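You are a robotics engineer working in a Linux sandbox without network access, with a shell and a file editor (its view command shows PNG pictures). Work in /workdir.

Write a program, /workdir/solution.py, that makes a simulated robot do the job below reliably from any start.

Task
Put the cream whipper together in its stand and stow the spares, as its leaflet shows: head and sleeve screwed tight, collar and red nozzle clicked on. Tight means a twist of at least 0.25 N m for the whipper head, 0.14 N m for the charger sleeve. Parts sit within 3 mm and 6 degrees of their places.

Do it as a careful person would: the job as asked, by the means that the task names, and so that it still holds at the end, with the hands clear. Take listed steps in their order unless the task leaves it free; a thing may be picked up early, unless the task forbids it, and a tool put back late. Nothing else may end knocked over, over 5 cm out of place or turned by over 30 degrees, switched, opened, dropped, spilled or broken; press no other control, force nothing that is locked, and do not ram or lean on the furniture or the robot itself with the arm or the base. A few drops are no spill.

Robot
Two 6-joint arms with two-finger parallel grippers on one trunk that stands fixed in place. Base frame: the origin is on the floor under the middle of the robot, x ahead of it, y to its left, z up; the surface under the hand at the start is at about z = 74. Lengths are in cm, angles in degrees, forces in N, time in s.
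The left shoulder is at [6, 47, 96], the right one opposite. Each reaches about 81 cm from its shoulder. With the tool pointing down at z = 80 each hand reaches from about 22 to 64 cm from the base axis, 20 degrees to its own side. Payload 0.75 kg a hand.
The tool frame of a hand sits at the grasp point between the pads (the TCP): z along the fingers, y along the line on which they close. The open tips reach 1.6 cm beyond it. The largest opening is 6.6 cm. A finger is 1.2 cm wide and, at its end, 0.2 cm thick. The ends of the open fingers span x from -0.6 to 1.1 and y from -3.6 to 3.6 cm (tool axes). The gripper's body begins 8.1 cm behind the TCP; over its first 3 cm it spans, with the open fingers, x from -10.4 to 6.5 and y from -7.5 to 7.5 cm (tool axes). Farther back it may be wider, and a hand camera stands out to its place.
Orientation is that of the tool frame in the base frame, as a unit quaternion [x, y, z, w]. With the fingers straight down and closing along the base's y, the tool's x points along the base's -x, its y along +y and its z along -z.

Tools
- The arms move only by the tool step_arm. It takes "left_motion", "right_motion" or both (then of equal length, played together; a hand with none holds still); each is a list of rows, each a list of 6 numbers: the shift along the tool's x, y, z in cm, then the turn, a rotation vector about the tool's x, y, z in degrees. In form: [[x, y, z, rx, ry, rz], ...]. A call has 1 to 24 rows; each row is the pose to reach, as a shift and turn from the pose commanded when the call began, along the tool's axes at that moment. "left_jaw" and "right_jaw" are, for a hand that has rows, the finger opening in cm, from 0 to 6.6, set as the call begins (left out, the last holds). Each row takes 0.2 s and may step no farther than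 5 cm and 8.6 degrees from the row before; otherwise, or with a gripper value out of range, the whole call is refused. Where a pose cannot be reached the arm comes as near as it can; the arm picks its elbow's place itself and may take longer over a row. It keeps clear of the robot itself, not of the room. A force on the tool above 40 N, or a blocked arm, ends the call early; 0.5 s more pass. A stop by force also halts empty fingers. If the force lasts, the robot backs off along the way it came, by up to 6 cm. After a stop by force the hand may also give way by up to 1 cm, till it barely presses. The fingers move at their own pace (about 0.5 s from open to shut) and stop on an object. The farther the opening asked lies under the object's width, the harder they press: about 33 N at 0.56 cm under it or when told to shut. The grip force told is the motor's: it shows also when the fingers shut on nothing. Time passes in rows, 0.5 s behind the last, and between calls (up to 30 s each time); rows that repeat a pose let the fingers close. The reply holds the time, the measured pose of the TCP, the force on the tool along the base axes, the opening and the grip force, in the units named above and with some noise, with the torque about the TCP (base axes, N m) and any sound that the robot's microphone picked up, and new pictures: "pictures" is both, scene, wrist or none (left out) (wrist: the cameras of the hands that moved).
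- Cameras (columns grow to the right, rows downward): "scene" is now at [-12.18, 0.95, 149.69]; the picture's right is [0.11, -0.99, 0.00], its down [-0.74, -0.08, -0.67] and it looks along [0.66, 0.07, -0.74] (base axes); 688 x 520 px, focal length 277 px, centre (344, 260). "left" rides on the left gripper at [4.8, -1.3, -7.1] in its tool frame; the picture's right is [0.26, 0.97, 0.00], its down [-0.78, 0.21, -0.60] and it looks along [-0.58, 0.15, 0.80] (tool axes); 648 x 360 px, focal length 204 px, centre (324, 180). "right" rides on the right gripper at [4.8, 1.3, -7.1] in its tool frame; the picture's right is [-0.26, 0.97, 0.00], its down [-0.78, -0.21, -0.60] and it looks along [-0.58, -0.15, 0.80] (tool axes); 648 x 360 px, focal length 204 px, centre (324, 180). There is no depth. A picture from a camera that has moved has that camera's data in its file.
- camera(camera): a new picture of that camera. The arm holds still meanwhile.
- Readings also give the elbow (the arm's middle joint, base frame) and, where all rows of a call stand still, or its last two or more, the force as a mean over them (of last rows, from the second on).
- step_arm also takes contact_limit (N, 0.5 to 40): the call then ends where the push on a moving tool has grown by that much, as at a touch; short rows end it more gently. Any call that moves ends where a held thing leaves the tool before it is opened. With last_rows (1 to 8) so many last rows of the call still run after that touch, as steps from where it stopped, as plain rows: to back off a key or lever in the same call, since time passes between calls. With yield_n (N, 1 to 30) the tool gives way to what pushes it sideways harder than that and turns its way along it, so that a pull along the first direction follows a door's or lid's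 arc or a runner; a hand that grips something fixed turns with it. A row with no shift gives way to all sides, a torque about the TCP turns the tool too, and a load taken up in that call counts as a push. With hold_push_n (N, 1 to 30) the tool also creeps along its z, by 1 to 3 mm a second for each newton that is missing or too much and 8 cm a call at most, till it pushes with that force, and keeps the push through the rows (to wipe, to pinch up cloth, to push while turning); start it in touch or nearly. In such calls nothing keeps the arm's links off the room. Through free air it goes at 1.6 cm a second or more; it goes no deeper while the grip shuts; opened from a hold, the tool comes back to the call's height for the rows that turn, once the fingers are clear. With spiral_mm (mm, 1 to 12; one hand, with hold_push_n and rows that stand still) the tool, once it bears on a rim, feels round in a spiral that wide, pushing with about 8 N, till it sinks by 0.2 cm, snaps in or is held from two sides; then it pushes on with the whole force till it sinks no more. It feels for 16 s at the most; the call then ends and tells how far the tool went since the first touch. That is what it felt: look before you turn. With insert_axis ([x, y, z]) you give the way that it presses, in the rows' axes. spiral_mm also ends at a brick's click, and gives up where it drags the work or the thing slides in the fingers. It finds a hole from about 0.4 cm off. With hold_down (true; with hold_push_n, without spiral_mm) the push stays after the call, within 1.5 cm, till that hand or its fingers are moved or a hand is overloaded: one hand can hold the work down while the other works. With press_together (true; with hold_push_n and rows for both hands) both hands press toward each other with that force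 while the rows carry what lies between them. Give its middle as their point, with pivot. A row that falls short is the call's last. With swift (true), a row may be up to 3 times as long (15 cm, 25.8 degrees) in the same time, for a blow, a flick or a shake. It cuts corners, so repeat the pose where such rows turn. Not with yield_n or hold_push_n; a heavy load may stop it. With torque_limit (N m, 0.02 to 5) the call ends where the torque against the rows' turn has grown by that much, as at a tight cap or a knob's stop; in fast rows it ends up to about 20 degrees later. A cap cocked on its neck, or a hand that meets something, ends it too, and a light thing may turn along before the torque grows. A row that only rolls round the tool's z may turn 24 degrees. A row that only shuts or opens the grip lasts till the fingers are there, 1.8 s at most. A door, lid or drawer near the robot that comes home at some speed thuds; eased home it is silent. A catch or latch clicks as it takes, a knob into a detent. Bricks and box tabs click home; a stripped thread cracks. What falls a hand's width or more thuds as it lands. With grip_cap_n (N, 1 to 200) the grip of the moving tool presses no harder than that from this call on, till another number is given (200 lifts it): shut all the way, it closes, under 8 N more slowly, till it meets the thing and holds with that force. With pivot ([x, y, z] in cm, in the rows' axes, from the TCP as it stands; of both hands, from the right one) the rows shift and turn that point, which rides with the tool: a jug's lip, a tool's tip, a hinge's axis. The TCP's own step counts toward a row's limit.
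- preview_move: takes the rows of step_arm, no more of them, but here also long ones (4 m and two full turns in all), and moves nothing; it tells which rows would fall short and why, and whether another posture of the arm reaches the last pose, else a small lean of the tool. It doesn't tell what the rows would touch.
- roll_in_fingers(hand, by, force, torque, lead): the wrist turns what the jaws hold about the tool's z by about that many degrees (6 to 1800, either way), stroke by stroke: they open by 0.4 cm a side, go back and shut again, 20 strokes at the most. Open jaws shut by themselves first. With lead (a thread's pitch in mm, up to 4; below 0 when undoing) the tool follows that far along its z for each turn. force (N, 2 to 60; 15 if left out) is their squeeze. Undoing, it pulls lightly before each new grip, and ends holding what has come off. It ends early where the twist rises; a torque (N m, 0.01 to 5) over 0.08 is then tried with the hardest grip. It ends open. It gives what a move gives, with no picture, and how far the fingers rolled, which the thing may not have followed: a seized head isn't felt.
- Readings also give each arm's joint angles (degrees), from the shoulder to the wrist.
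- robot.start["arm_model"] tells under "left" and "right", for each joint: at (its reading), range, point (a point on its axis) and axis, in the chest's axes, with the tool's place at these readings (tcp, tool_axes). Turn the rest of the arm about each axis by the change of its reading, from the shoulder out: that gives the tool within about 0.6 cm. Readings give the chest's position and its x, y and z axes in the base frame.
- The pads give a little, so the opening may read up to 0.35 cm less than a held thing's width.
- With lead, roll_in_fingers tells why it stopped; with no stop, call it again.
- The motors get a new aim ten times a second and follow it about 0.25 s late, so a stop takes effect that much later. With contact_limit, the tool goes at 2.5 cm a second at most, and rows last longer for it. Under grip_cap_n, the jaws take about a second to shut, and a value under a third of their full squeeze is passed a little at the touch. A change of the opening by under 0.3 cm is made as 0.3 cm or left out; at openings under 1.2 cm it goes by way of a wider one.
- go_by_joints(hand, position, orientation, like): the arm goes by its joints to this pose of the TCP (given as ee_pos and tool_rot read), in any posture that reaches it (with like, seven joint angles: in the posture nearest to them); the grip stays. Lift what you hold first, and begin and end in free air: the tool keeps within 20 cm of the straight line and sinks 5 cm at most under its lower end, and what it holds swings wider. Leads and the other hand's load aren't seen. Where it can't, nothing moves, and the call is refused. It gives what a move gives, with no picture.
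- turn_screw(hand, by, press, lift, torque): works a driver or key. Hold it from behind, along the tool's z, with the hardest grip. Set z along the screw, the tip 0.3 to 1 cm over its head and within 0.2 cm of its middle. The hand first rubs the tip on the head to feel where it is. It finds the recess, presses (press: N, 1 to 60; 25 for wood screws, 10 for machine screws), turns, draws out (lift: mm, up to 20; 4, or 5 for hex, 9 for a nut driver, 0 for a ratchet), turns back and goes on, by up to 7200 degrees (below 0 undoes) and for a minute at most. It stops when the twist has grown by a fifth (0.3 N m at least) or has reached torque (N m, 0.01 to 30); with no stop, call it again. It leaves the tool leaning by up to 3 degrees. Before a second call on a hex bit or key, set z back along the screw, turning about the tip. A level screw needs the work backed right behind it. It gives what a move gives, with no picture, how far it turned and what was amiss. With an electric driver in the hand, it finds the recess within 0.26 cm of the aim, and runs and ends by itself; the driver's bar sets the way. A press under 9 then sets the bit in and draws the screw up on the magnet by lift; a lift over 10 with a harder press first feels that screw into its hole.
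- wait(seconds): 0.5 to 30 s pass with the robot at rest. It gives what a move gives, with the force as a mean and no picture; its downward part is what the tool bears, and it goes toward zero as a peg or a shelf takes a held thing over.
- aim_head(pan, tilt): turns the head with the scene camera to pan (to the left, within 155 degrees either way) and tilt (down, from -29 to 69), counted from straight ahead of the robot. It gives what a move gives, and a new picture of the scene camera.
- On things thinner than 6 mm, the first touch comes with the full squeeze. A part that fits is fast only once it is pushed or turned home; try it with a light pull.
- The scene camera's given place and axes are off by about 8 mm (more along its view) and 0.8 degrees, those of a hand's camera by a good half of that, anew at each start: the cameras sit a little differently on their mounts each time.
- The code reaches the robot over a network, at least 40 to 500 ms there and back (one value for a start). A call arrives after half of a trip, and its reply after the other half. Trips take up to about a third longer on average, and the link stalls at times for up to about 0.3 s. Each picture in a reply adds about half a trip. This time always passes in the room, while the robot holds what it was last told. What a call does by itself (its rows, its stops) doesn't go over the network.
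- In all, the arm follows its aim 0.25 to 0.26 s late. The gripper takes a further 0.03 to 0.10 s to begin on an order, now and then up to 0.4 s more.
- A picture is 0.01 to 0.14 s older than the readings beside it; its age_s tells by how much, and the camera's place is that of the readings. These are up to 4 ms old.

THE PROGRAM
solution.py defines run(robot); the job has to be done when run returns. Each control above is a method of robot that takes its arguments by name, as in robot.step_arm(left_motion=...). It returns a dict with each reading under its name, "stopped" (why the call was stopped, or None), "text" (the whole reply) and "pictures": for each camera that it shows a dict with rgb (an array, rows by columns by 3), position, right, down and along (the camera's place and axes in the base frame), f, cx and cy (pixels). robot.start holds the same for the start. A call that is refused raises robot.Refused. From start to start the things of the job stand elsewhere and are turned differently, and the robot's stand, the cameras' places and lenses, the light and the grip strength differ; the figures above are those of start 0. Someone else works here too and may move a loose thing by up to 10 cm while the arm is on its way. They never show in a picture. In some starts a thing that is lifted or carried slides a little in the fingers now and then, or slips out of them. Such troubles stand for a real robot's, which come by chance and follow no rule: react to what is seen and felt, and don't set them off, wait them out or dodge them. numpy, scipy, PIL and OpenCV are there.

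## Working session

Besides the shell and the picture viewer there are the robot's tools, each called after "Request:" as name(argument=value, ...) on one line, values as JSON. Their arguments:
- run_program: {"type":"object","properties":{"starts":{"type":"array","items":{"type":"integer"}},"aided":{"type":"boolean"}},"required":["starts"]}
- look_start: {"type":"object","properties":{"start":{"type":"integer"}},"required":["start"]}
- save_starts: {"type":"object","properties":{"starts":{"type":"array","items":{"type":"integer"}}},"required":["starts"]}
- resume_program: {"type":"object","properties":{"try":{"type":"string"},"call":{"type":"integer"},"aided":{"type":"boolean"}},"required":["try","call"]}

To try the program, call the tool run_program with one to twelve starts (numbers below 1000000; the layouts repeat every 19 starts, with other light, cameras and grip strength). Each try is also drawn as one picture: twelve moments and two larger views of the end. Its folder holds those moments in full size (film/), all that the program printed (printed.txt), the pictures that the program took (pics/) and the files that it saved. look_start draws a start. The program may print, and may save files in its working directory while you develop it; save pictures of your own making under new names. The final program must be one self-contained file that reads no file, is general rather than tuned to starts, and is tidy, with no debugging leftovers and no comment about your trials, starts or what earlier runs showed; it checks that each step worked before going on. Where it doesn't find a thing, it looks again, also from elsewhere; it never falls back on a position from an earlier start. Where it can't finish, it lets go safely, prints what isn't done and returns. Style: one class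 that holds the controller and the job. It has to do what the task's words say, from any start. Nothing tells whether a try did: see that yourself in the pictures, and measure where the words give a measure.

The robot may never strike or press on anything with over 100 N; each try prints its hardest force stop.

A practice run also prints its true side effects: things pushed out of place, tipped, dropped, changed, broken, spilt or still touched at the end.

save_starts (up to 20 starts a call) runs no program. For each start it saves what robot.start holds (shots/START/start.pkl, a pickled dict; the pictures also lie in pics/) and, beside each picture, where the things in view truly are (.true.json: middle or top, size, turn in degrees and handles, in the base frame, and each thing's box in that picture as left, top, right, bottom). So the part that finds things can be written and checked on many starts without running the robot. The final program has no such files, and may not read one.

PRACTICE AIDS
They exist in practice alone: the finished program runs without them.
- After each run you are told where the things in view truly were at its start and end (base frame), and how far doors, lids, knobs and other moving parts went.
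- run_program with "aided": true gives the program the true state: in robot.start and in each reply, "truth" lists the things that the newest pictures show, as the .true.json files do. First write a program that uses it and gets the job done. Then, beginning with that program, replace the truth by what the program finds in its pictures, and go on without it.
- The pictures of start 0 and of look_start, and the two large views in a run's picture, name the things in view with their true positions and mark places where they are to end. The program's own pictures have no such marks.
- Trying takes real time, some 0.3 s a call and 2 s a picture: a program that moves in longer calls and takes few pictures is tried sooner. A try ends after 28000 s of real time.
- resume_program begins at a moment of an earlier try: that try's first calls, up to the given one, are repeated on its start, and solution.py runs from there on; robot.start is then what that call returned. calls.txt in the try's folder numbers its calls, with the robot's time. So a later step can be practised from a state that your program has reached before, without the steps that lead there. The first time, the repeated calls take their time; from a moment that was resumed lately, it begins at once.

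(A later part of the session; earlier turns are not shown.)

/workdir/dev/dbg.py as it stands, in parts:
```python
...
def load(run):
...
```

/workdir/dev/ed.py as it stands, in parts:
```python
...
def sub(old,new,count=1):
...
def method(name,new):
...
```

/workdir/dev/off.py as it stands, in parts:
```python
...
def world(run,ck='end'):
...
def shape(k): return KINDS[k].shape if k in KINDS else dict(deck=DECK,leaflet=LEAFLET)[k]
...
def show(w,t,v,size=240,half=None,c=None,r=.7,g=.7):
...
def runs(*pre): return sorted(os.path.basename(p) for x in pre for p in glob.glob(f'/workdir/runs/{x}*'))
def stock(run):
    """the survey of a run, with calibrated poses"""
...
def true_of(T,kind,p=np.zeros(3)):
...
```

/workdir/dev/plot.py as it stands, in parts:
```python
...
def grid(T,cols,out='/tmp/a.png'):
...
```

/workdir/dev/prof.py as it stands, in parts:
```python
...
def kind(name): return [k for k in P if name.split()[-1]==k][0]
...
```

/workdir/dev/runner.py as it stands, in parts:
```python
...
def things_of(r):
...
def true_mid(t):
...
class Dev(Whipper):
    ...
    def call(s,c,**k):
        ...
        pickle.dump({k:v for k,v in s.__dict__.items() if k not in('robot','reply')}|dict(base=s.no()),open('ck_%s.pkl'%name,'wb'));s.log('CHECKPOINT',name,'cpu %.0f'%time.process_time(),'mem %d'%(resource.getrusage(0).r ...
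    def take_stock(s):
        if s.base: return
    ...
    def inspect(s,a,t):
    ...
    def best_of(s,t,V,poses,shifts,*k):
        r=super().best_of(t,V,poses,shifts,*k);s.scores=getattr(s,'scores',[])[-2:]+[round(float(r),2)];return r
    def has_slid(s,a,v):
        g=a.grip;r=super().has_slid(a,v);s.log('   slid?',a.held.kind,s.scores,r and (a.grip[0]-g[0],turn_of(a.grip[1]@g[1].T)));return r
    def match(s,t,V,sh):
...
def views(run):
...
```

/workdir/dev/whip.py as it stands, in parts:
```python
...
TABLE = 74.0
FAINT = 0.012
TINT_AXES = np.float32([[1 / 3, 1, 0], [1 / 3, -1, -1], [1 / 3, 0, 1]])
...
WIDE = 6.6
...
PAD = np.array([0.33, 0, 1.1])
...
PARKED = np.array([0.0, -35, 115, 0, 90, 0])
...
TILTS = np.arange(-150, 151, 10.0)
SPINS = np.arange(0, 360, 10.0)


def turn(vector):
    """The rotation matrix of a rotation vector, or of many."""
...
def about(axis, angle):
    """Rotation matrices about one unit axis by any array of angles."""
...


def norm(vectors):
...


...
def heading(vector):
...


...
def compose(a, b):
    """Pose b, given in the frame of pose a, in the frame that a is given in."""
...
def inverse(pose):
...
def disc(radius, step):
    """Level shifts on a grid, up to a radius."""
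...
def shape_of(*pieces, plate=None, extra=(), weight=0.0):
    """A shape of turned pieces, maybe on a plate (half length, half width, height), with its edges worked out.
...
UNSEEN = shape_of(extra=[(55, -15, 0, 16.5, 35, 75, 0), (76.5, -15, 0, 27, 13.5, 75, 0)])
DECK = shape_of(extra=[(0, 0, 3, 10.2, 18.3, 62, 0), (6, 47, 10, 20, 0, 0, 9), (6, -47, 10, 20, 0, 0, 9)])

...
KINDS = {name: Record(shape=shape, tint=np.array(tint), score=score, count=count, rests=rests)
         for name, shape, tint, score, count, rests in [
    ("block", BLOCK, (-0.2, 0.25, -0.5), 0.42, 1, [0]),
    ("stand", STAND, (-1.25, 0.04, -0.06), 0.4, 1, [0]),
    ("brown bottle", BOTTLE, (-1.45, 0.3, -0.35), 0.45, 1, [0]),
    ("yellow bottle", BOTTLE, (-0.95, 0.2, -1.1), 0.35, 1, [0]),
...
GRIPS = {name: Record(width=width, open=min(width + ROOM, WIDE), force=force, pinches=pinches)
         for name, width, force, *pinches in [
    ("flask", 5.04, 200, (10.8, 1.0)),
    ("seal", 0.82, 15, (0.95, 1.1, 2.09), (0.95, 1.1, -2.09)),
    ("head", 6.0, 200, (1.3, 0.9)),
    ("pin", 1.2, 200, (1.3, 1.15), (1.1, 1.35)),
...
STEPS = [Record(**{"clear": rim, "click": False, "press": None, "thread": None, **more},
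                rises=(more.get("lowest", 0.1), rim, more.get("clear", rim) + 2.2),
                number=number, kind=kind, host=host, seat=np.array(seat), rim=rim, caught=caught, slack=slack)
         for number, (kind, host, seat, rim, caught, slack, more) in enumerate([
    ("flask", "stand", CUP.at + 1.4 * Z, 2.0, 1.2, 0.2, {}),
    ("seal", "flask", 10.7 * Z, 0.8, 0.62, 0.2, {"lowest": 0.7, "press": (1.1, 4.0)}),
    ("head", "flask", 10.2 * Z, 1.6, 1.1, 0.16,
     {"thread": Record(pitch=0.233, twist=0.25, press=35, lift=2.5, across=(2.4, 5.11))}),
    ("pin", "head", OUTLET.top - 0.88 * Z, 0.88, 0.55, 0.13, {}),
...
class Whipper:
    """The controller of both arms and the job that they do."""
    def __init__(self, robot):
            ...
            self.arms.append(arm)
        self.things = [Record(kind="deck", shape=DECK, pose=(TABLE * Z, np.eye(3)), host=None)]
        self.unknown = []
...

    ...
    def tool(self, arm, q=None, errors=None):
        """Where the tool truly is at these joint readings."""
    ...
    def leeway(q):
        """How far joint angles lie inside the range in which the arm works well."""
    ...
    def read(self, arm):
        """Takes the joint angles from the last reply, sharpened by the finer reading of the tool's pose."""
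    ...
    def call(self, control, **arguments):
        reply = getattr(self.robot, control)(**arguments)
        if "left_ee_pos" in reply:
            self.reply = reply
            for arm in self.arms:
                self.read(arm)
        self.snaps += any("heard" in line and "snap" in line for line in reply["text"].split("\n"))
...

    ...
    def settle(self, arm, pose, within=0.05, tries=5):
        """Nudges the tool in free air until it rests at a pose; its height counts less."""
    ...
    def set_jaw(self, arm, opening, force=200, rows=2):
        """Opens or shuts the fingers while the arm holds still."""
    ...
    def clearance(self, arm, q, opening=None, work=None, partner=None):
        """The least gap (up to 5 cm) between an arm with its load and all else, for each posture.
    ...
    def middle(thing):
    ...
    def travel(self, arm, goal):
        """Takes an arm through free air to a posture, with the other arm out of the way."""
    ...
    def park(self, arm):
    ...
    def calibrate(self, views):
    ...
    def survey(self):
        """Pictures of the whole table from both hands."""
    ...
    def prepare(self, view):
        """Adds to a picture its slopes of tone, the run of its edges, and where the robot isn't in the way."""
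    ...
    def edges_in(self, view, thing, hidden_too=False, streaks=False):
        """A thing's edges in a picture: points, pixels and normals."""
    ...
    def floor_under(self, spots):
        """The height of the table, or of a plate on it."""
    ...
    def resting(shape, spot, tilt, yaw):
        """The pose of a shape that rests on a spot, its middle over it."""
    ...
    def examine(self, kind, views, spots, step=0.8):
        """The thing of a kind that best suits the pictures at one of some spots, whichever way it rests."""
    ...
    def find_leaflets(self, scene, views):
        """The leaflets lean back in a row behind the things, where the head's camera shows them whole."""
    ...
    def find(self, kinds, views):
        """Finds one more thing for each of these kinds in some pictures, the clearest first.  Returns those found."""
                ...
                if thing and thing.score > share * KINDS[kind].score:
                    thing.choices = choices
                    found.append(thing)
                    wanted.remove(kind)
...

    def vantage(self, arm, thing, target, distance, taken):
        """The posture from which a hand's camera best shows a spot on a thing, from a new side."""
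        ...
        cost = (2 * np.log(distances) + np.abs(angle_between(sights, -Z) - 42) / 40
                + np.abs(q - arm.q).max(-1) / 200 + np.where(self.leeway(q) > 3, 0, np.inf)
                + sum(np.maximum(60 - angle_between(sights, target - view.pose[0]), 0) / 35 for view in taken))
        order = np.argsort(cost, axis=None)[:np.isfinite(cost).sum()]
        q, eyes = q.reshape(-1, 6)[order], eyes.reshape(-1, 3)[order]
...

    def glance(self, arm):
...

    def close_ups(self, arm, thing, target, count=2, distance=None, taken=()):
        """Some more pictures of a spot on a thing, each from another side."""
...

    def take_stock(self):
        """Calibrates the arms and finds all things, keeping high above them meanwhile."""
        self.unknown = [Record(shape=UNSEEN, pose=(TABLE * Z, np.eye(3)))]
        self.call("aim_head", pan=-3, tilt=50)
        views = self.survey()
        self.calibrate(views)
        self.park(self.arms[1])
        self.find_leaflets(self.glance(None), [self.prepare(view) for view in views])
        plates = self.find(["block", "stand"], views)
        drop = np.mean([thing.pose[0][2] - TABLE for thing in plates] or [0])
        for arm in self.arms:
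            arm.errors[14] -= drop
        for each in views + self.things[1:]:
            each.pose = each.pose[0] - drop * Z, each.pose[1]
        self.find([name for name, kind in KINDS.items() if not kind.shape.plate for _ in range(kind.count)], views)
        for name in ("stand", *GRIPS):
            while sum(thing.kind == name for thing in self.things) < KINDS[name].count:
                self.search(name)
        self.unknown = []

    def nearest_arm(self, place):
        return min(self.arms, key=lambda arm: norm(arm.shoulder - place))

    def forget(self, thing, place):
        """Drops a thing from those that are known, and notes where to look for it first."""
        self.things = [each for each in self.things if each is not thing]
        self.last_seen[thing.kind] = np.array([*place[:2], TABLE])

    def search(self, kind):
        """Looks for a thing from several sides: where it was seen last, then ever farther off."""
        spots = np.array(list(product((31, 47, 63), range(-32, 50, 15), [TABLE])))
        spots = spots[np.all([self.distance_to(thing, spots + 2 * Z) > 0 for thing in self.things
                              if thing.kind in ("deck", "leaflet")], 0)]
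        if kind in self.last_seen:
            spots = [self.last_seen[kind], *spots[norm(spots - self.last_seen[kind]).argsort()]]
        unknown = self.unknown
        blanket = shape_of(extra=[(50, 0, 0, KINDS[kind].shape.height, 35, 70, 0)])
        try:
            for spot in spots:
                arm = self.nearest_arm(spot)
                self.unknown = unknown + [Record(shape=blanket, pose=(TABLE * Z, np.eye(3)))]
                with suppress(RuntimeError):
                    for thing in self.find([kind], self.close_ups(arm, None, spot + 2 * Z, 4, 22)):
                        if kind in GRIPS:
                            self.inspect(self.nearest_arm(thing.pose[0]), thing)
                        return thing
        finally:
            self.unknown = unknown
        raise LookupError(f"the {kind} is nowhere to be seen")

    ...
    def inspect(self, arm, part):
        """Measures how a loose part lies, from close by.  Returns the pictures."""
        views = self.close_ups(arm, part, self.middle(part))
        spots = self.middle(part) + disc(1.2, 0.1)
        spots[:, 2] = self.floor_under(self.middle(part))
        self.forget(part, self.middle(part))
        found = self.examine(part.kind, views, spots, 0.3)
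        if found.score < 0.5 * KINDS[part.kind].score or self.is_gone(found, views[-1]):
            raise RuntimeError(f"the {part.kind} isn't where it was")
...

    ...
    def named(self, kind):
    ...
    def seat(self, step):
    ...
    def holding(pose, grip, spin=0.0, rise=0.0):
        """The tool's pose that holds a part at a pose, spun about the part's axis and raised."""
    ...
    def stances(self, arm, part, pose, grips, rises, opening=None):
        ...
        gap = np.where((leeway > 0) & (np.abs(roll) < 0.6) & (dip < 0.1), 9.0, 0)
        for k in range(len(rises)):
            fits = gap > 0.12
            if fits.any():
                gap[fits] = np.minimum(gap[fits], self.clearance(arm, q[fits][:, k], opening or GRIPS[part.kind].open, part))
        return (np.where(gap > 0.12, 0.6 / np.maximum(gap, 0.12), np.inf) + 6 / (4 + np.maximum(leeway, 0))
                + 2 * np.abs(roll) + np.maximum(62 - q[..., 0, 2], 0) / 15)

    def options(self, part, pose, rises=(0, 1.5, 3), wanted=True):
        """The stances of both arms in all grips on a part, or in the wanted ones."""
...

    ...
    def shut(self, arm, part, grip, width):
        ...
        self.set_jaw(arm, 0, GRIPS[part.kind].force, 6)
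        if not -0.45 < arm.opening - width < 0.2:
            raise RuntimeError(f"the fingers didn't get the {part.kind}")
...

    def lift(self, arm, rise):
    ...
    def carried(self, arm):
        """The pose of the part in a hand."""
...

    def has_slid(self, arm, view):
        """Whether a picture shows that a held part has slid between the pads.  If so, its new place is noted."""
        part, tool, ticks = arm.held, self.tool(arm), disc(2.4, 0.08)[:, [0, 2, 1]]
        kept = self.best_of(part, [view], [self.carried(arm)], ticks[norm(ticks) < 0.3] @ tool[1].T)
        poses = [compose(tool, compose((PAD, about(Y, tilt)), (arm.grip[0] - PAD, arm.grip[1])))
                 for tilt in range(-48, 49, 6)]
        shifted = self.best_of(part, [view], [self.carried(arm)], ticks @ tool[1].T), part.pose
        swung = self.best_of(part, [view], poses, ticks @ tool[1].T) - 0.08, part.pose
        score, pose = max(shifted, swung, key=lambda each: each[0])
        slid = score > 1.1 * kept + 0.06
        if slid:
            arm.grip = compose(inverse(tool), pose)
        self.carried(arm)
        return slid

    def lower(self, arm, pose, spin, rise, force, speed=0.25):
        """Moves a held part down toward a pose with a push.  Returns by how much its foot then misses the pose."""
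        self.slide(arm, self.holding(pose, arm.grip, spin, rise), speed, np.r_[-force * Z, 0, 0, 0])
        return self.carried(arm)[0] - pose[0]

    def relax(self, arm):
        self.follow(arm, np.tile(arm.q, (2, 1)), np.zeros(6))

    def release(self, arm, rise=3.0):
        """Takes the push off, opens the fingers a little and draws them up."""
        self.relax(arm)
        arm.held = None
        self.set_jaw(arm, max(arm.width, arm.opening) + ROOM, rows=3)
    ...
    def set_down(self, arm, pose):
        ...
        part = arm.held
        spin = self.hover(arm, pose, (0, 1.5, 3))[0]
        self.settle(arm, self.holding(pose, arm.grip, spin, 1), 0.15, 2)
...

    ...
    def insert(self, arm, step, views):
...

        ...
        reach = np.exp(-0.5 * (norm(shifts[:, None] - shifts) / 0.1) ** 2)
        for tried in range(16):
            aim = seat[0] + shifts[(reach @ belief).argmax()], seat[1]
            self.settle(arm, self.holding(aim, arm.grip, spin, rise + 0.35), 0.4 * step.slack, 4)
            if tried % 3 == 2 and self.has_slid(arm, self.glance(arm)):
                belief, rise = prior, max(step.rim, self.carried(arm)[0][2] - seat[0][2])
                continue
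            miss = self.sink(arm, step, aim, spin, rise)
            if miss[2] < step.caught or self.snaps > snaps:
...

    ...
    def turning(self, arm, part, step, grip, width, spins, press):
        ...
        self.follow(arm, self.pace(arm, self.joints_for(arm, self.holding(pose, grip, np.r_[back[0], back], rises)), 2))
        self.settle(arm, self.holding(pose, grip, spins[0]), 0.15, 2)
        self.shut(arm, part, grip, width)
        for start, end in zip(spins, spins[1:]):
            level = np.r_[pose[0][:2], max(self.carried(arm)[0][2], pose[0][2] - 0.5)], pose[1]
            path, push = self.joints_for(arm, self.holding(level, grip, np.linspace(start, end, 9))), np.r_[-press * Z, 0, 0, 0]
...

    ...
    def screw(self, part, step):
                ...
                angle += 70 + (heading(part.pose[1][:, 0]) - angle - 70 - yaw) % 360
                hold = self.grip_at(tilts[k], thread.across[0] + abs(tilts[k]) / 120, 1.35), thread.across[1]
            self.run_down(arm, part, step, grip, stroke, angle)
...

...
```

View /tmp/a.png

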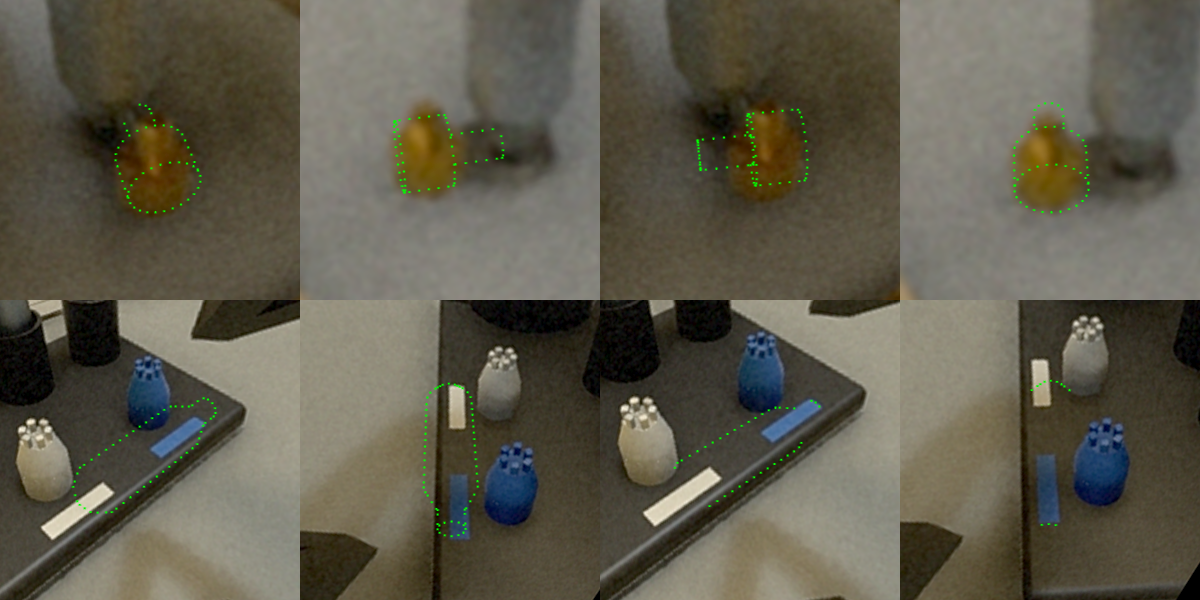

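```bash
cd /workdir && ./py - <<'E'
from off import *
for run,ns,s in(('036_start45',range(289,298),0),('036_start46',range(341,349),0),('036_start45',range(641,670),0),('036_start48',range(599,621),0)):
    L=load(run);w=world(run);a=w.arms[s];print(run,w.named('head').pose[0],w.named('sleeve').pose[0])
    for n in ns:
        c,k,r=L[n];w.reply=r;w.read(a);p,R=w.tool(a);T=np.array(r[a.name+'_ft_torque'])
        print(n,len(k[a.name+'_motion']),a.opening,r[a.name+'_grasp_force'],p+R@PAD,'%.0f'%heading(R[:,1]),r[a.name+'_force'],T,'%.2f'%(T@-R[:,2]),a.q.round(1)[[0,3,5]])
E
```

```text
036_start45 [ 49.54   5.07  85.71] [ 50.80   5.82  89.51]
289 6 5.89 29.0 [ 49.83   5.09  86.85] 110 [-10.3, 11.3, 0.1] [-0.19 -0.25 -0.02] 0.07 [ 50.00 -19.00  74.10]
290 10 5.89 29.2 [ 49.75   5.01  86.84] 81 [10.4, -11.4, 11.1] [-0.22  0.01  0.31] 0.37 [ 47.80 -12.90  44.50]
291 6 5.89 29.1 [ 49.65   5.12  86.90] 51 [8.9, -10.2, 11.5] [-0.01  0.14  0.35] 0.36 [44.40 -1.50  7.70]
292 2 5.89 29.0 [ 49.71   5.07  86.85] 51 [5.2, -5.8, 2.4] [ 0.07  0.23 -0.03] 0.00 [44.30 -1.30  7.40]
293 3 6.6 0.1 [ 49.68   5.08  86.84] 51 [-1.2, 1.1, -0.2] [-0.04 -0.09  0.02] 0.01 [44.30 -1.30  7.40]
294 9 6.6 0.0 [ 49.51   5.29  90.48] 40 [-2.5, 1.7, -2.0] [ 0.03 -0.09 -0.02] -0.05 [43.00  3.10 -6.10]
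295 7 6.6 0.1 [ 49.80   4.96  88.58] 40 [-3.1, 3.7, -0.2] [-0.02 -0.13 -0.04] -0.07 [43.00  3.40 -6.20]
296 6 2.36 29.0 [ 50.18   5.36  89.29] 41 [-7.9, 9.8, 0.6] [-0.05 -0.07  0.07] 0.06 [42.60  3.10 -6.10]
297 2 2.36 29.1 [ 50.21   5.40  89.29] 40 [-4.2, 3.9, -2.0] [ 0.03 -0.14 -0.02] -0.06 [42.50  3.10 -6.40]
036_start46 [ 49.87  16.38  85.58] [ 51.26  16.88  89.38]
341 6 5.91 33.1 [ 49.85  16.45  86.99] -70 [6.9, -6.1, 11.8] [-0.01  0.15  0.18] 0.18 [  35.80   -1.60 -123.80]
342 6 5.91 33.3 [ 49.77  16.41  86.98] -100 [-2.9, -0.4, 9.0] [-0.22 -0.27  0.23] 0.23 [  35.60   -1.40 -154.00]
343 2 5.91 33.1 [ 49.79  16.39  86.98] -100 [-1.5, 0.7, 1.0] [ 0.07 -0.09  0.00] -0.00 [  35.70   -1.50 -154.00]
344 3 6.59 0.0 [ 49.83  16.37  86.99] -100 [4.3, -3.0, -0.2] [ 0.03  0.07 -0.01] -0.01 [  35.70   -1.50 -154.00]
345 24 6.59 0.1 [ 49.84  16.38  91.05] 30 [-10.5, 7.5, -2.8] [ 0.01 -0.08 -0.10] -0.10 [ 35.70  -1.70 -24.10]
346 2 6.59 0.0 [ 49.87  16.47  91.05] 30 [0.1, -0.6, -1.5] [-0.01 -0.12 -0.05] -0.05 [ 35.70  -1.70 -24.00]
347 8 6.59 0.0 [ 49.83  16.40  88.31] 30 [0.2, -0.7, -1.8] [-0.08 -0.02 -0.01] -0.01 [ 35.70  -1.60 -24.00]
348 6 5.76 33.4 [ 49.83  16.38  88.31] 30 [1.3, -0.7, -0.4] [-0.03 -0.10  0.01] 0.01 [ 35.70  -1.60 -24.00]
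036_start45 [ 49.54   5.07  85.71] [ 50.80   5.82  89.51]
641 2 2.88 29.2 [ 51.08   5.88  93.29] -11 [-14.7, 9.3, -0.1] [-0.15 -0.05  0.03] -0.01 [ 33.60  27.90 -67.70]
642 3 3.88 0.1 [ 51.09   5.89  93.28] -11 [-5.8, 4.8, -2.5] [-0.10  0.00  0.04] 0.03 [ 33.60  27.90 -67.70]
643 23 3.88 0.1 [ 51.05   5.99  94.27] 110 [-10.9, 13.6, -4.3] [-0.13  0.02 -0.01] 0.05 [ 51.50 -28.00  74.00]
644 4 3.88 0.1 [ 51.16   5.81  93.80] 110 [-2.2, 3.3, -0.1] [ 0.09  0.04 -0.01] -0.06 [ 51.50 -27.90  74.00]
645 6 2.91 29.0 [ 51.19   5.81  93.81] 110 [0.9, -0.5, 1.0] [ 0.12  0.03 -0.07] -0.12 [ 51.50 -28.00  74.00]
646 12 2.88 29.0 [ 50.96   5.93  93.75] 71 [9.1, -10.1, 12.1] [-0.26 -0.13  0.14] 0.22 [ 46.90 -16.00  35.40]
647 8 2.91 29.0 [ 51.04   5.95  93.70] 30 [-3.7, 3.1, 14.2] [ 0.12 -0.21  0.15] 0.01 [ 38.90  13.30 -25.10]
648 2 2.88 28.9 [ 51.03   5.90  93.73] 29 [-10.3, 7.9, 0.0] [-0.05 -0.03  0.03] 0.03 [ 39.00  13.20 -25.20]
649 3 3.88 0.1 [ 51.15   5.86  93.86] 29 [-9.4, 8.8, -1.6] [-0.09 -0.06 -0.01] -0.01 [ 39.00  13.00 -25.20]
650 17 3.88 0.2 [ 51.20   5.92  93.95] 110 [1.6, -1.3, 1.4] [-0.01  0.13  0.16] 0.12 [ 51.50 -28.20  73.90]
651 6 2.94 29.1 [ 51.24   5.90  93.97] 110 [6.3, -8.7, 2.3] [-0.02  0.14  0.12] 0.09 [ 51.50 -28.30  73.90]
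652 6 2.94 28.4 [ 51.17   5.97  93.93] 105 [8.0, -10.7, 17.3] [-0.14 -0.08  0.17] 0.23 [ 51.20 -27.60  70.70]
653 2 2.94 28.9 [ 51.17   6.02  93.93] 100 [4.3, -6.1, 15.8] [-0.12 -0.23  0.16] 0.22 [ 50.70 -26.60  66.80]
654 2 2.94 29.1 [ 51.12   6.00  93.93] 95 [8.8, -10.7, 16.2] [-0.07 -0.11  0.21] 0.22 [ 50.20 -25.50  62.40]
655 2 2.94 29.4 [ 51.09   6.02  93.95] 91 [8.0, -11.0, 17.0] [-0.21 -0.07  0.17] 0.25 [ 49.70 -24.30  58.10]
656 2 2.94 29.1 [ 51.11   6.00  93.93] 85 [8.1, -8.5, 17.4] [ 0.02 -0.09  0.18] 0.14 [ 49.00 -22.60  52.60]
657 2 2.94 29.4 [ 51.04   6.00  93.94] 80 [8.9, -9.6, 17.5] [-0.08 -0.03  0.20] 0.21 [ 48.40 -20.90  47.50]
658 2 2.94 29.4 [ 50.94   6.09  93.96] 75 [7.8, -9.7, 16.6] [-0.07  0.01  0.24] 0.24 [ 47.60 -18.60  41.40]
659 2 2.94 29.2 [ 50.92   6.11  93.96] 71 [3.6, -5.5, 17.4] [-0.24 -0.01  0.27] 0.35 [ 46.80 -16.00  35.40]
660 2 2.94 29.4 [ 50.87   6.10  93.96] 66 [7.6, -8.9, 18.0] [-0.08  0.00  0.28] 0.28 [ 45.90 -13.00  28.60]
661 2 2.94 29.3 [ 50.95   6.11  93.96] 61 [6.6, -7.6, 17.3] [-0.06  0.00  0.30] 0.29 [44.90 -9.40 21.30]
662 2 2.94 29.2 [ 50.89   6.13  93.96] 55 [5.6, -6.9, 17.5] [-0.09  0.03  0.34] 0.34 [43.90 -5.60 13.60]
663 2 2.94 28.9 [ 50.95   6.10  93.92] 51 [7.3, -7.4, 16.9] [-0.28 -0.25  0.31] 0.30 [42.80 -1.60  5.90]
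664 2 2.98 29.4 [ 50.94   6.04  93.79] 45 [-4.1, 2.9, 18.6] [-0.08 -0.03  0.32] 0.30 [41.90  2.30 -1.80]
665 2 2.98 29.2 [ 51.01   5.95  93.59] 40 [-4.6, 3.2, 16.9] [-0.18 -0.28  0.25] 0.17 [40.90  6.10 -9.80]
666 2 2.94 28.5 [ 51.01   5.89  93.38] 35 [-2.8, 1.4, 19.2] [-0.04 -0.18  0.18] 0.10 [ 39.90   9.90 -17.60]
667 2 2.91 29.2 [ 50.97   6.00  93.28] 30 [-4.8, 2.1, 18.6] [ 0.03 -0.23  0.38] 0.23 [ 38.80  13.70 -24.80]
668 2 2.91 28.2 [ 51.03   5.93  93.26] 25 [-5.2, 2.6, 18.0] [-0.07 -0.25  0.50] 0.34 [ 38.00  16.50 -31.10]
669 2 2.91 29.0 [ 51.04   5.83  93.30] 25 [6.1, -4.3, 2.3] [ 0.20  0.20 -0.10] -0.04 [ 38.10  16.50 -31.40]
036_start48 [ 48.95  22.28  85.63] [ 50.28  22.91  89.43]
599 6 2.95 32.9 [ 50.26  22.84  93.89] 60 [6.2, -3.2, 1.2] [ 0.09  0.22  0.03] 0.03 [28.50  1.20 -1.40]
600 12 2.95 33.0 [ 50.46  22.82  93.84] 20 [7.0, -2.8, 11.7] [ 0.09  0.44  0.11] 0.11 [ 28.60   1.30 -41.30]
601 8 2.95 32.9 [ 50.48  22.90  93.83] -19 [10.3, -5.5, 9.3] [-0.04 -0.03  0.08] 0.08 [ 28.70   1.30 -80.90]
602 2 2.95 33.8 [ 50.49  22.93  93.86] -19 [3.9, -2.6, 2.6] [ 0.22  0.45  0.00] 0.00 [ 28.60   1.30 -80.90]
603 3 3.94 0.1 [ 50.52  22.88  93.85] -19 [2.8, -0.9, -0.7] [-0.01 -0.10  0.01] 0.01 [ 28.60   1.40 -80.90]
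604 17 3.94 0.2 [ 50.24  22.82  93.95] 60 [-1.9, 0.0, -1.7] [ 0.00 -0.07  0.09] 0.09 [28.60  1.10 -1.50]
605 6 2.97 32.4 [ 50.30  22.77  93.96] 60 [10.8, -6.4, 4.5] [ 0.06  0.24  0.02] 0.02 [28.60  1.10 -1.50]
606 6 2.97 32.8 [ 50.54  22.67  93.91] 55 [-7.8, 3.7, 12.8] [-0.05  0.07  0.12] 0.12 [28.60  1.10 -6.60]
607 2 2.97 32.9 [ 50.63  22.66  93.90] 50 [4.7, -2.2, 16.9] [ 0.04  0.36  0.14] 0.14 [ 28.60   1.20 -11.30]
608 2 2.97 33.1 [ 50.56  22.66  93.88] 45 [4.7, -2.1, 16.3] [-0.03  0.28  0.11] 0.11 [ 28.60   1.30 -16.40]
609 2 2.97 32.5 [ 50.61  22.65  93.88] 40 [5.0, -2.2, 15.1] [ 0.03  0.32  0.12] 0.12 [ 28.60   1.30 -21.40]
610 2 2.97 33.4 [ 50.59  22.67  93.88] 35 [5.8, -2.3, 14.3] [-0.06  0.12  0.09] 0.09 [ 28.60   1.30 -26.50]
611 2 2.97 32.8 [ 50.59  22.67  93.87] 30 [1.3, -0.2, 13.9] [-0.07  0.09  0.10] 0.10 [ 28.60   1.40 -31.30]
612 2 2.97 32.9 [ 50.64  22.67  93.89] 25 [5.0, -2.0, 13.6] [-0.09  0.04  0.19] 0.19 [ 28.60   1.40 -36.30]
613 2 2.97 33.0 [ 50.55  22.75  93.85] 21 [1.4, -0.2, 10.6] [-0.10  0.01  0.19] 0.19 [ 28.60   1.40 -40.90]
614 2 2.97 32.9 [ 50.56  22.76  93.83] 16 [3.3, -2.1, 13.8] [-0.05  0.18  0.26] 0.26 [ 28.60   1.40 -45.80]
615 2 2.95 32.7 [ 50.53  22.79  93.79] 11 [-0.3, 0.0, 12.2] [ 0.03  0.07  0.26] 0.26 [ 28.60   1.40 -50.90]
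616 2 2.9 33.3 [ 50.50  22.82  93.70] 5 [7.7, -3.2, 14.2] [ 0.07  0.23  0.20] 0.20 [ 28.60   1.40 -56.10]
617 2 2.88 32.8 [ 50.50  22.78  93.67] 0 [1.6, -1.9, 11.0] [ 0.06 -0.15  0.22] 0.22 [ 28.60   1.60 -61.20]
618 2 2.88 32.6 [ 50.49  22.71  93.65] -5 [7.3, -4.5, 14.5] [ 0.09  0.05  0.27] 0.27 [ 28.70   1.70 -66.20]
619 2 2.88 32.6 [ 50.40  22.59  93.66] -9 [7.0, -3.2, 13.2] [-0.10  0.14  0.35] 0.35 [ 28.80   1.80 -70.70]
620 2 2.88 33.2 [ 50.36  22.60  93.71] -10 [-7.6, 3.8, 0.3] [-0.02 -0.27  0.11] 0.11 [ 28.80   1.80 -70.90]
```

```bash
cd /workdir && ./py - <<'E'
from off import *
for run,n in(('036_start45',296),('036_start46',348),('036_start47',290),('036_start47',332)):
    A=views(run);v=[v for v in A if v.no>n][0];t=true_of(v.truth,'head');h=[p for k,p in v.things if k=='head'][0]
    print(run,v.no,t['yaw'],t['tilt'],true_mid(t),heading(h[1][:,0]),h[0])
E
grep -h "PEEK head" runs/036*/dbg.txt | sed 's/  */ /g' | awk '{print $1,$0}' | cut -c1-130 | awk 'NR%6==1||NR%6==0'
```

```text
036_start45 302 40.0 0 [ 49.90   4.99  88.20] 43.15937182018025 [ 49.73   5.02  85.80]
036_start46 354 31.0 0 [ 50.08  16.30  88.20] 31.183851887903174 [ 49.90  16.39  85.86]
036_start47 296 37.0 0 [42.66 -2.14 88.20] 30.662354578845534 [42.42 -2.08 85.74]
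036_start47 338 38.0 0 [42.77 -2.33 88.20] 31.387097612414383 [42.42 -2.08 85.74]
349  349 843 = PEEK head [ 49.73 5.02 88.40] yaw 33 tilt 0 true-belief [ 0.14 -0.12 -0.20] yaw 30 tilt 0
672  672 1605 = PEEK head [ 49.70 5.08 88.22] yaw 31 tilt 0 true-belief [-0.00 -0.13 -0.02] yaw 25 tilt 0
394  394 857 = PEEK head [ 49.90 16.39 88.46] yaw 17 tilt 0 true-belief [ 0.19 -0.17 -0.26] yaw 18 tilt 0
671  671 1446 = PEEK head [ 49.89 16.35 88.22] yaw 20 tilt 0 true-belief [ 0.23 0.05 -0.02] yaw 14 tilt 0
282  282 655 = PEEK head [ 49.00 22.24 88.45] yaw 23 tilt 0 true-belief [ 0.88 -0.29 -0.25] yaw 24 tilt 0
623  623 1454 = PEEK head [ 48.96 22.22 88.28] yaw 25 tilt 0 true-belief [ 0.95 -0.25 -0.08] yaw 1 tilt 0
378  378 861 = PEEK head [ 50.61 18.04 88.41] yaw 14 tilt 0 true-belief [ 0.33 -0.24 -0.21] yaw 15 tilt 0
839  839 1946 = PEEK head [ 50.64 18.01 88.17] yaw 17 tilt 0 true-belief [ 0.24 -0.11 0.03] yaw -14 tilt 0
287  287 656 = PEEK head [ 46.19 14.58 88.35] yaw 8 tilt 0 true-belief [ 0.12 0.34 -0.15] yaw 20 tilt 0
555  555 1286 = PEEK head [ 46.22 14.61 88.27] yaw 19 tilt 0 true-belief [ 0.10 0.47 -0.07] yaw 7 tilt 0
```

```bash
cd /workdir && cat runs/03[56]*/dbg.txt | grep " shut " | sed 's/  */ /g' | awk '{k=$5; print k, $NF}' | sort | awk '{a[$1]=a[$1]" "$2} END{for(k in a){n=split(a[k],x," "); print k,n,x[1],x[2],x[int(n/2)],x[n-1],x[n]}}'; ./py - <<'E'
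from off import *
w,V,T,K=stock('036_start52');w.things=[t for t in K if not(t.kind=='charger' and t.score<.3)]
t=Record(kind='charger',shape=CHARGER,host=None,pose=w.resting(CHARGER,np.array([51.55,-16.7,74]),90,90));ims=[]
print([ (x['centre'],x['yaw']) for x in T if 'cream' in x['name']])
print(w.best_of(t,V[:20],[w.resting(CHARGER,np.array([51.55,-16.7,74]),90,y) for y in range(80,101,2)],disc(1.5,.1)),w.middle(t))
for v in V[:20]:
    if len(w.edges_in(v,t)[0])>5: ims.append(show(w,t,v,200,half=6,r=.5));print(v.no,'%.2f'%w.match(t,[v],np.zeros((1,3)))[0],end='; ')
grid(ims,7)
E
```

```text
flask 12 4.88 4.9 4.93 4.96 4.96
red 9 1.52 1.54 1.55 1.56 1.56
white 9 1.48 1.5 1.54 1.56 1.56
pin 11 1.03 1.03 1.04 1.06 1.27
charger 30 1.62 1.62 1.64 1.67 1.67
seal 12 0.75 0.75 0.78 0.82 0.84
head 205 4.9 4.97 5.88 5.93 5.94
sleeve 64 2.88 2.88 2.93 2.97 2.98
collar 7 1.92 1.94 1.96 1.98 1.98
blue 6 1.5 1.5 1.52 1.56 1.56
[([29.1, -11.8, 77.2], -39.0), ([52.0, -16.2, 74.9], 2.0), ([41.0, -14.8, 77.2], 25.0), ([41.9, -29.7, 77.2], -88.0)]
0.35124796322413854 [ 51.65 -16.70  74.90]
5 0.07; 8 0.07; 20 0.34; 24 0.10; 27 0.41; 37 0.27; 40 0.32; 43 0.39; 46 0.24; 49 0.22; 52 0.28; 55 0.33; 58 0.39; 61 0.39; 64 0.43; 67 0.33; 
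```

View /tmp/a.png

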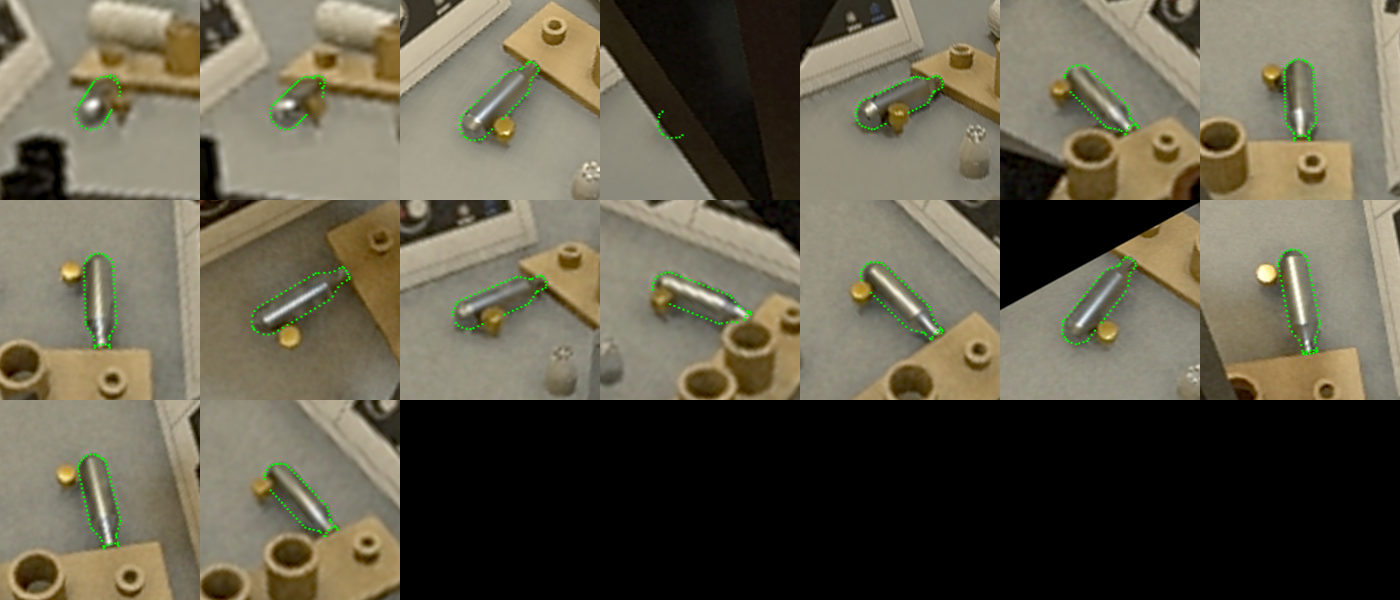

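```bash
cd /workdir
./py - <<'E'
from ed import *
sub('''                + np.abs(q - arm.q).max(-1) / 200 + np.where(self.leeway(q) > 3, 0, np.inf)
''','''                + np.abs(q - arm.q).max(-1) / 200 + np.where(self.leeway(q) > 3, 0, np.inf)
                + np.maximum(q[..., 4] - 95, 0) / 12 + np.maximum(48 - q[..., 2], 0) / 40
''')
sub('''        for k in range(len(rises)):
            fits = gap > 0.12
            if fits.any():
                gap[fits] = np.minimum(gap[fits], self.clearance(arm, q[fits][:, k], opening or GRIPS[part.kind].open, part))
''','''        # On the table, nothing else may stand between the fingers either.
        for k, jaw in [(k, opening or GRIPS[part.kind].open) for k in range(len(rises))] + [(0, 0)] * (rises is ON_TABLE):
            fits = gap > 0.12
            if fits.any():
                gap[fits] = np.minimum(gap[fits], self.clearance(arm, q[fits][:, k], jaw, part))
''')
sub("rises=(0, 1.5, 3), wanted","rises=ON_TABLE, wanted")
sub("self.hover(arm, pose, (0, 1.5, 3))","self.hover(arm, pose, ON_TABLE)")
sub('''SPINS = np.arange(0, 360, 10.0)
''','''SPINS = np.arange(0, 360, 10.0)
# The heights above its place on the table at which a part and the hand around it need room.
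ON_TABLE = (0, 1.5, 3)
''')
sub("if not -0.45 < arm.opening - width < 0.2:","if not -0.45 < arm.opening - width < 0.03:")
sub('("seal", 0.82, 15,','("seal", 0.95, 15,')
sub("thread.across[0] + abs(tilts[k]) / 120, 1.35)","thread.across[0] + abs(tilts[k]) / 130, 1.6)")
sub("press=35, lift=2.5, across=(2.4, 5.11)","press=32, lift=2.5, across=(2.65, 5.11)")
sub("pose[0][2] - 0.5)], pose[1]","pose[0][2] - 0.6)], pose[1]")
sub("self.settle(arm, self.holding(pose, grip, spins[0]), 0.15, 2)","self.settle(arm, self.holding(pose, grip, spins[0]), *((0.06, 5) if press > 20 else (0.15, 2)))")
method('has_slid','''
    def has_slid(self, arm, view):
        """Whether a held part has slid between the pads, by a picture and, if that says so, by one more from higher up.

        Its new place is noted."""
        part, tool, ticks = arm.held, self.tool(arm), disc(2.4, 0.08)[:, [0, 2, 1]]
        shifts, pose = ticks @ tool[1].T, self.carried(arm)
        swings = [compose(tool, compose((PAD, about(Y, tilt)), (arm.grip[0] - PAD, arm.grip[1])))
                  for tilt in range(-48, 49, 6)]
        views = [view]
        while True:
            kept = [self.best_of(part, [each], [pose], shifts[norm(shifts) < 0.3]) for each in views]
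            shifted = self.best_of(part, views, [pose], shifts), part.pose
            swung = self.best_of(part, views, swings, shifts) - 0.08, part.pose
            part.pose = found = max(shifted, swung, key=lambda each: each[0])[1]
            slid = all(self.match(part, [each], np.zeros((1, 3)))[0] > 1.1 * score + 0.05 for each, score in zip(views, kept))
            if not slid or len(views) > 1:
                break
            self.lift(arm, 2.5)
            # The camera rides with the part, so only the background has changed.
            views.append(self.glance(arm))
            views[1].pose = view.pose
        if slid:
            arm.grip = compose(inverse(tool), found)
        self.carried(arm)
        return slid
''')
sub('''            if tried % 3 == 2 and self.has_slid(arm, self.glance(arm)):
                belief, rise = prior, max(step.rim, self.carried(arm)[0][2] - seat[0][2])
                continue
            miss = self.sink''','''            miss = self.sink''')
sub('''        for tried in range(16):
            aim = seat''','''        for tried in range(16):
            if tried % 4 == 2 and self.has_slid(arm, self.glance(arm)):
                belief, rise = prior, step.clear
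            aim = seat''')
method('close_ups','''
    def close_ups(self, arm, thing, target, count=2, distance=None, taken=(), above=0):
        """Some more pictures of a spot on a thing, each from another side, with the hand above a height all around."""
        views, distance, unknown = list(taken), distance or 10.5 + 1.3 * min(thing.shape.bound, 5), self.unknown
        if above:
            self.unknown = unknown + [Record(shape=shape_of(extra=[(50, 0, 0, above, 35, 70, 0)]), pose=ON_FLOOR)]
        try:
            for _ in range(count):
                self.travel(arm, self.vantage(arm, thing, target, distance, views))
                if arm.jaw < WIDE:
                    self.set_jaw(arm, WIDE, rows=3)
                views.append(self.glance(arm))
        finally:
            self.unknown = unknown
        return views
'''.replace('ON_FLOOR','TABLETOP'))
sub("FAINT = 0.012","TABLETOP = TABLE * Z, np.eye(3)\nFAINT = 0.012")
sub("shape=DECK, pose=(TABLE * Z, np.eye(3))","shape=DECK, pose=TABLETOP")
method('take_stock','''
    def take_stock(self):
        """Calibrates the arms and finds all things, keeping high above them meanwhile."""
        self.things, self.unknown = self.things[:1], [Record(shape=UNSEEN, pose=TABLETOP)]
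        self.call("aim_head", pan=-3, tilt=50)
        views = self.survey()
        self.calibrate(views)
        self.park(self.arms[1])
        self.find_leaflets(self.glance(None), [self.prepare(view) for view in views])
        plates = self.find(["block", "stand"], views)
        drop = np.mean([thing.pose[0][2] - TABLE for thing in plates] or [0])
        for arm in self.arms:
            arm.errors[14] -= drop
        for each in views + self.things[1:]:
            each.pose = each.pose[0] - drop * Z, each.pose[1]
        self.find([name for name, kind in KINDS.items() if not kind.shape.plate for _ in range(kind.count)], views)
        for name in ("stand", *GRIPS):
            self.confirm(name, views)
            if name == "flask":
                self.unknown = [Record(shape=OFF_MAP, pose=TABLETOP)]

    def confirm(self, kind, views):
        """Takes a close look at things of a kind that the survey showed poorly, and searches for missing ones."""
        doubtful = [thing for thing in self.things
                    if thing.kind == kind and kind in GRIPS and thing.score < 0.7 * KINDS[kind].score]
        for thing in doubtful:
            try:
                self.inspect(self.nearest_arm(thing.pose[0]), thing)
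            except RuntimeError:
                self.forget(thing, thing.pose[0])
                doubtful += self.find([kind], views) if len(doubtful) < KINDS[kind].count + 2 else []
        while sum(thing.kind == kind for thing in self.things) < KINDS[kind].count:
            self.search(kind)
''')
sub('''DECK = shape_of(''','''OFF_MAP = shape_of(extra=[(55, -75, 0, 16.5, 35, 20, 0)])
DECK = shape_of(''')
sub('''        unknown = self.unknown
        blanket = shape_of(extra=[(50, 0, 0, KINDS[kind].shape.height, 35, 70, 0)])
        try:
            for spot in spots:
                arm = self.nearest_arm(spot)
                self.unknown = unknown + [Record(shape=blanket, pose=(TABLE * Z, np.eye(3)))]
                with suppress(RuntimeError):
                    for thing in self.find([kind], self.close_ups(arm, None, spot + 2 * Z, 4, 22)):
                        if kind in GRIPS:
                            self.inspect(self.nearest_arm(thing.pose[0]), thing)
                        return thing
        finally:
            self.unknown = unknown
''','''        for spot in spots:
            with suppress(RuntimeError):
                views = self.close_ups(self.nearest_arm(spot), None, spot + 2 * Z, 4, 22, above=KINDS[kind].shape.height)
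                for thing in self.find([kind], views):
                    if kind in GRIPS:
                        self.inspect(self.nearest_arm(thing.pose[0]), thing)
                    return thing
''')
sub('''        views = self.close_ups(arm, part, self.middle(part))
        spots = self.middle(part) + disc(1.2, 0.1)
        spots[:, 2] = self.floor_under(self.middle(part))
        self.forget(part, self.middle(part))
        found = self.examine(part.kind, views, spots, 0.3)
''','''        views = self.close_ups(arm, part, self.middle(part), above=2 * (self.middle(part)[2] - TABLE))
        spots = self.middle(part) + disc(1.2, 0.1)
        spots[:, 2] = self.floor_under(self.middle(part))
        self.forget(part, self.middle(part))
        found = self.examine(part.kind, views, spots, 0.3)
        if found.score < 0.75 * KINDS[part.kind].score:
            views = self.close_ups(arm, part, self.middle(found), taken=views, above=part.shape.height)
            found = self.examine(part.kind, views, spots, 0.3)
''')
sub("                    thing.choices = choices\n","")
sub('''        reply = getattr(self.robot, control)(**arguments)
''','''        try:
            reply = getattr(self.robot, control)(**arguments)
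        except self.robot.Refused as refusal:
            raise RuntimeError(f"the robot refused a call: {refusal}") from refusal
''')
method('work','''
    def persist(self, action, *arguments):
        """Tries something again and again, from a safe state each time."""
        for attempt in range(7):
            try:
                if attempt:
                    self.recover()
                return action(*arguments)
            except RuntimeError as trouble:
                print(f"Trouble: {trouble}.")
        raise LookupError("no attempt succeeds")

    def withdraw(self):
        self.recover()
        for arm in sorted(self.arms, key=lambda each: -np.abs(each.q - PARKED).max()):
            self.park(arm)

    def work(self):
        """Does the leaflet's steps in their order, and takes the hands away whatever comes of it."""
        steps = list(STEPS)
        try:
            self.persist(self.take_stock)
            while steps:
                self.persist(self.do, steps[0])
                steps.pop(0)
        except LookupError as reason:
            print(f"Stopping, because {reason}. Not done: {', '.join(f'{step.kind} on {step.host}' for step in steps)}.")
        finally:
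            with suppress(LookupError):
                self.persist(self.withdraw)


def run(robot):
    Whipper(robot).work()
''')
E
grep -n "Refused\|^def run" dev/runner.py; tail -8 dev/whip.py; cat > dev/judge.py <<'E'
"""true end state of aided runs against the seats"""
from off import *
for run in runs(*sys.argv[1:]):
    L=load(run);txt=run;seen={}
    for n,(c,k,r) in enumerate(L):
        T=things_of(r)
        for st in STEPS:
            h=true_of(T,st.host)
            if h is None: continue
            R=about(Z,h['yaw']);foot=true_mid(h)-Z*{'stand':2.3,'flask':5.75,'head':2.6}[st.host];goal=foot+R@st.seat+Z*shape(st.kind).height/2
            t=true_of(T,st.kind,goal)
            if t is not None and norm(true_mid(t)-goal)<2.5: seen[st.number]=(true_mid(t)-goal,t['tilt'])
    for st in STEPS: txt+=' %s '%st.kind[:3]+('%.1f/%.1f/%d'%(10*norm(seen[st.number][0][:2]),10*seen[st.number][0][2],seen[st.number][1]) if st.number in seen else '--')
    print(txt,[ (n,l) for n,(c,k,r) in enumerate(L) for l in r['text'].split('\n') if 'heard' in l])
E
./py dev/judge.py 036; ./py dev/pl2.py 36 31 28
```

```text
99:    def __init__(s,robot): s._r=robot;s.start=robot.start;s.Refused=robot.Refused;s.f=open('log.pkl','wb');s.n=0;pickle.dump(('start',{},robot.start),s.f)
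            print(f"Stopping, because {reason}. Not done: {', '.join(f'{step.kind} on {step.host}' for step in steps)}.")
        finally:
            with suppress(LookupError):
                self.persist(self.withdraw)


def run(robot):
    Whipper(robot).work()
036_start45 fla 1.4/-0.5/0 sea 0.0/0.0/0 hea 0.4/0.5/0 pin 0.9/0.3/0 col 0.2/-0.0/0 red 0.2/0.5/0 cha 0.3/0.5/0 sle 0.3/0.0/0 whi 0.1/0.0/0 blu 1.6/0.0/0 cha 1.1/-0.5/0 cha 0.3/-0.5/0 cha 1.2/-0.5/0 [(415, 'heard: snap'), (480, 'heard: snap')]
036_start46 fla 1.4/-0.5/0 sea 0.0/0.0/0 hea 0.3/0.5/0 pin 1.6/0.3/0 col 0.4/-0.0/0 red 0.4/0.5/1 cha 0.7/0.5/0 sle 0.7/0.0/0 whi 0.2/0.0/0 blu 1.2/0.0/0 cha 0.9/-0.5/0 cha 0.9/-0.5/0 cha 1.9/-0.5/0 [(463, 'heard: snap'), (499, 'heard: snap')]
036_start47 fla 0.5/0.5/1 sea 1.0/0.0/1 hea 0.7/0.5/1 pin -- col -- red -- cha -- sle -- whi -- blu -- cha -- cha -- cha -- []
036_start48 fla 1.0/-0.5/0 sea 1.4/0.0/0 hea 0.3/0.5/0 pin 0.8/0.3/0 col 0.8/-0.0/0 red 0.9/0.5/0 cha 0.1/0.5/0 sle 0.9/0.0/0 whi 0.5/0.0/0 blu 0.3/0.0/0 cha 0.3/-0.5/0 cha 1.2/-0.5/0 cha 0.7/-0.5/0 [(348, 'heard: snap'), (412, 'heard: snap')]
036_start50 fla 1.6/-0.5/0 sea 1.0/0.0/0 hea 1.1/0.5/0 pin 0.8/0.3/0 col 0.8/-0.0/0 red 0.8/0.5/1 cha 0.6/0.5/0 sle 0.6/0.0/0 whi 1.2/0.0/0 blu 0.8/0.0/0 cha 1.7/-0.5/0 cha 0.6/0.5/2 cha 2.0/-0.5/0 [(598, 'heard: snap'), (635, 'heard: snap')]
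036_start52 fla 1.3/-0.5/0 sea 0.0/0.0/0 hea 0.3/0.5/0 pin 0.7/0.3/0 col 0.8/-0.0/0 red 0.4/0.5/1 cha 0.8/0.5/0 sle 0.8/0.0/0 whi 0.2/0.0/0 blu 1.0/0.0/0 cha 0.1/-0.5/0 cha 0.7/-0.5/0 cha 1.6/-0.5/0 [(349, 'heard: snap'), (385, 'heard: snap')]
17 fla:l10/1 sea:l0/2 hea:l-150/inf[l0 160] pin:l40/4 col:l-150/inf red:l90/8 cha:l20/1 sle:r-40S0/7>l20/1[l0 160] whi:l40/5 blu:l10/2 cha:l50/2 cha:l30/2 cha:r50/4 43s
12 fla:l20/1 sea:l0/3 hea:(red)l-110S105/23>l-150/inf[l0 160] pin:(cha)r10S0/23>r140S90/11>l80/3 col:r70/5 red:l70/3 cha:l20/1 sle:r-50S0/8>l20/1[l10 160] whi:r40/4 blu:l20/2 cha:l50/2 cha:l40/2 cha:r40/2 50s
9 fla:l30/1 sea:l20/3 hea:(col)l90S90/23>l-150/inf[r20 160] pin:r140S90/15>l70/6 col:l90/3 red:l90/4 cha:r30/1 sle:r80/5[r30 140] whi:l20/3 blu:l10/2 cha:l40/2 cha:l20/1 cha:r40/6 38s
```

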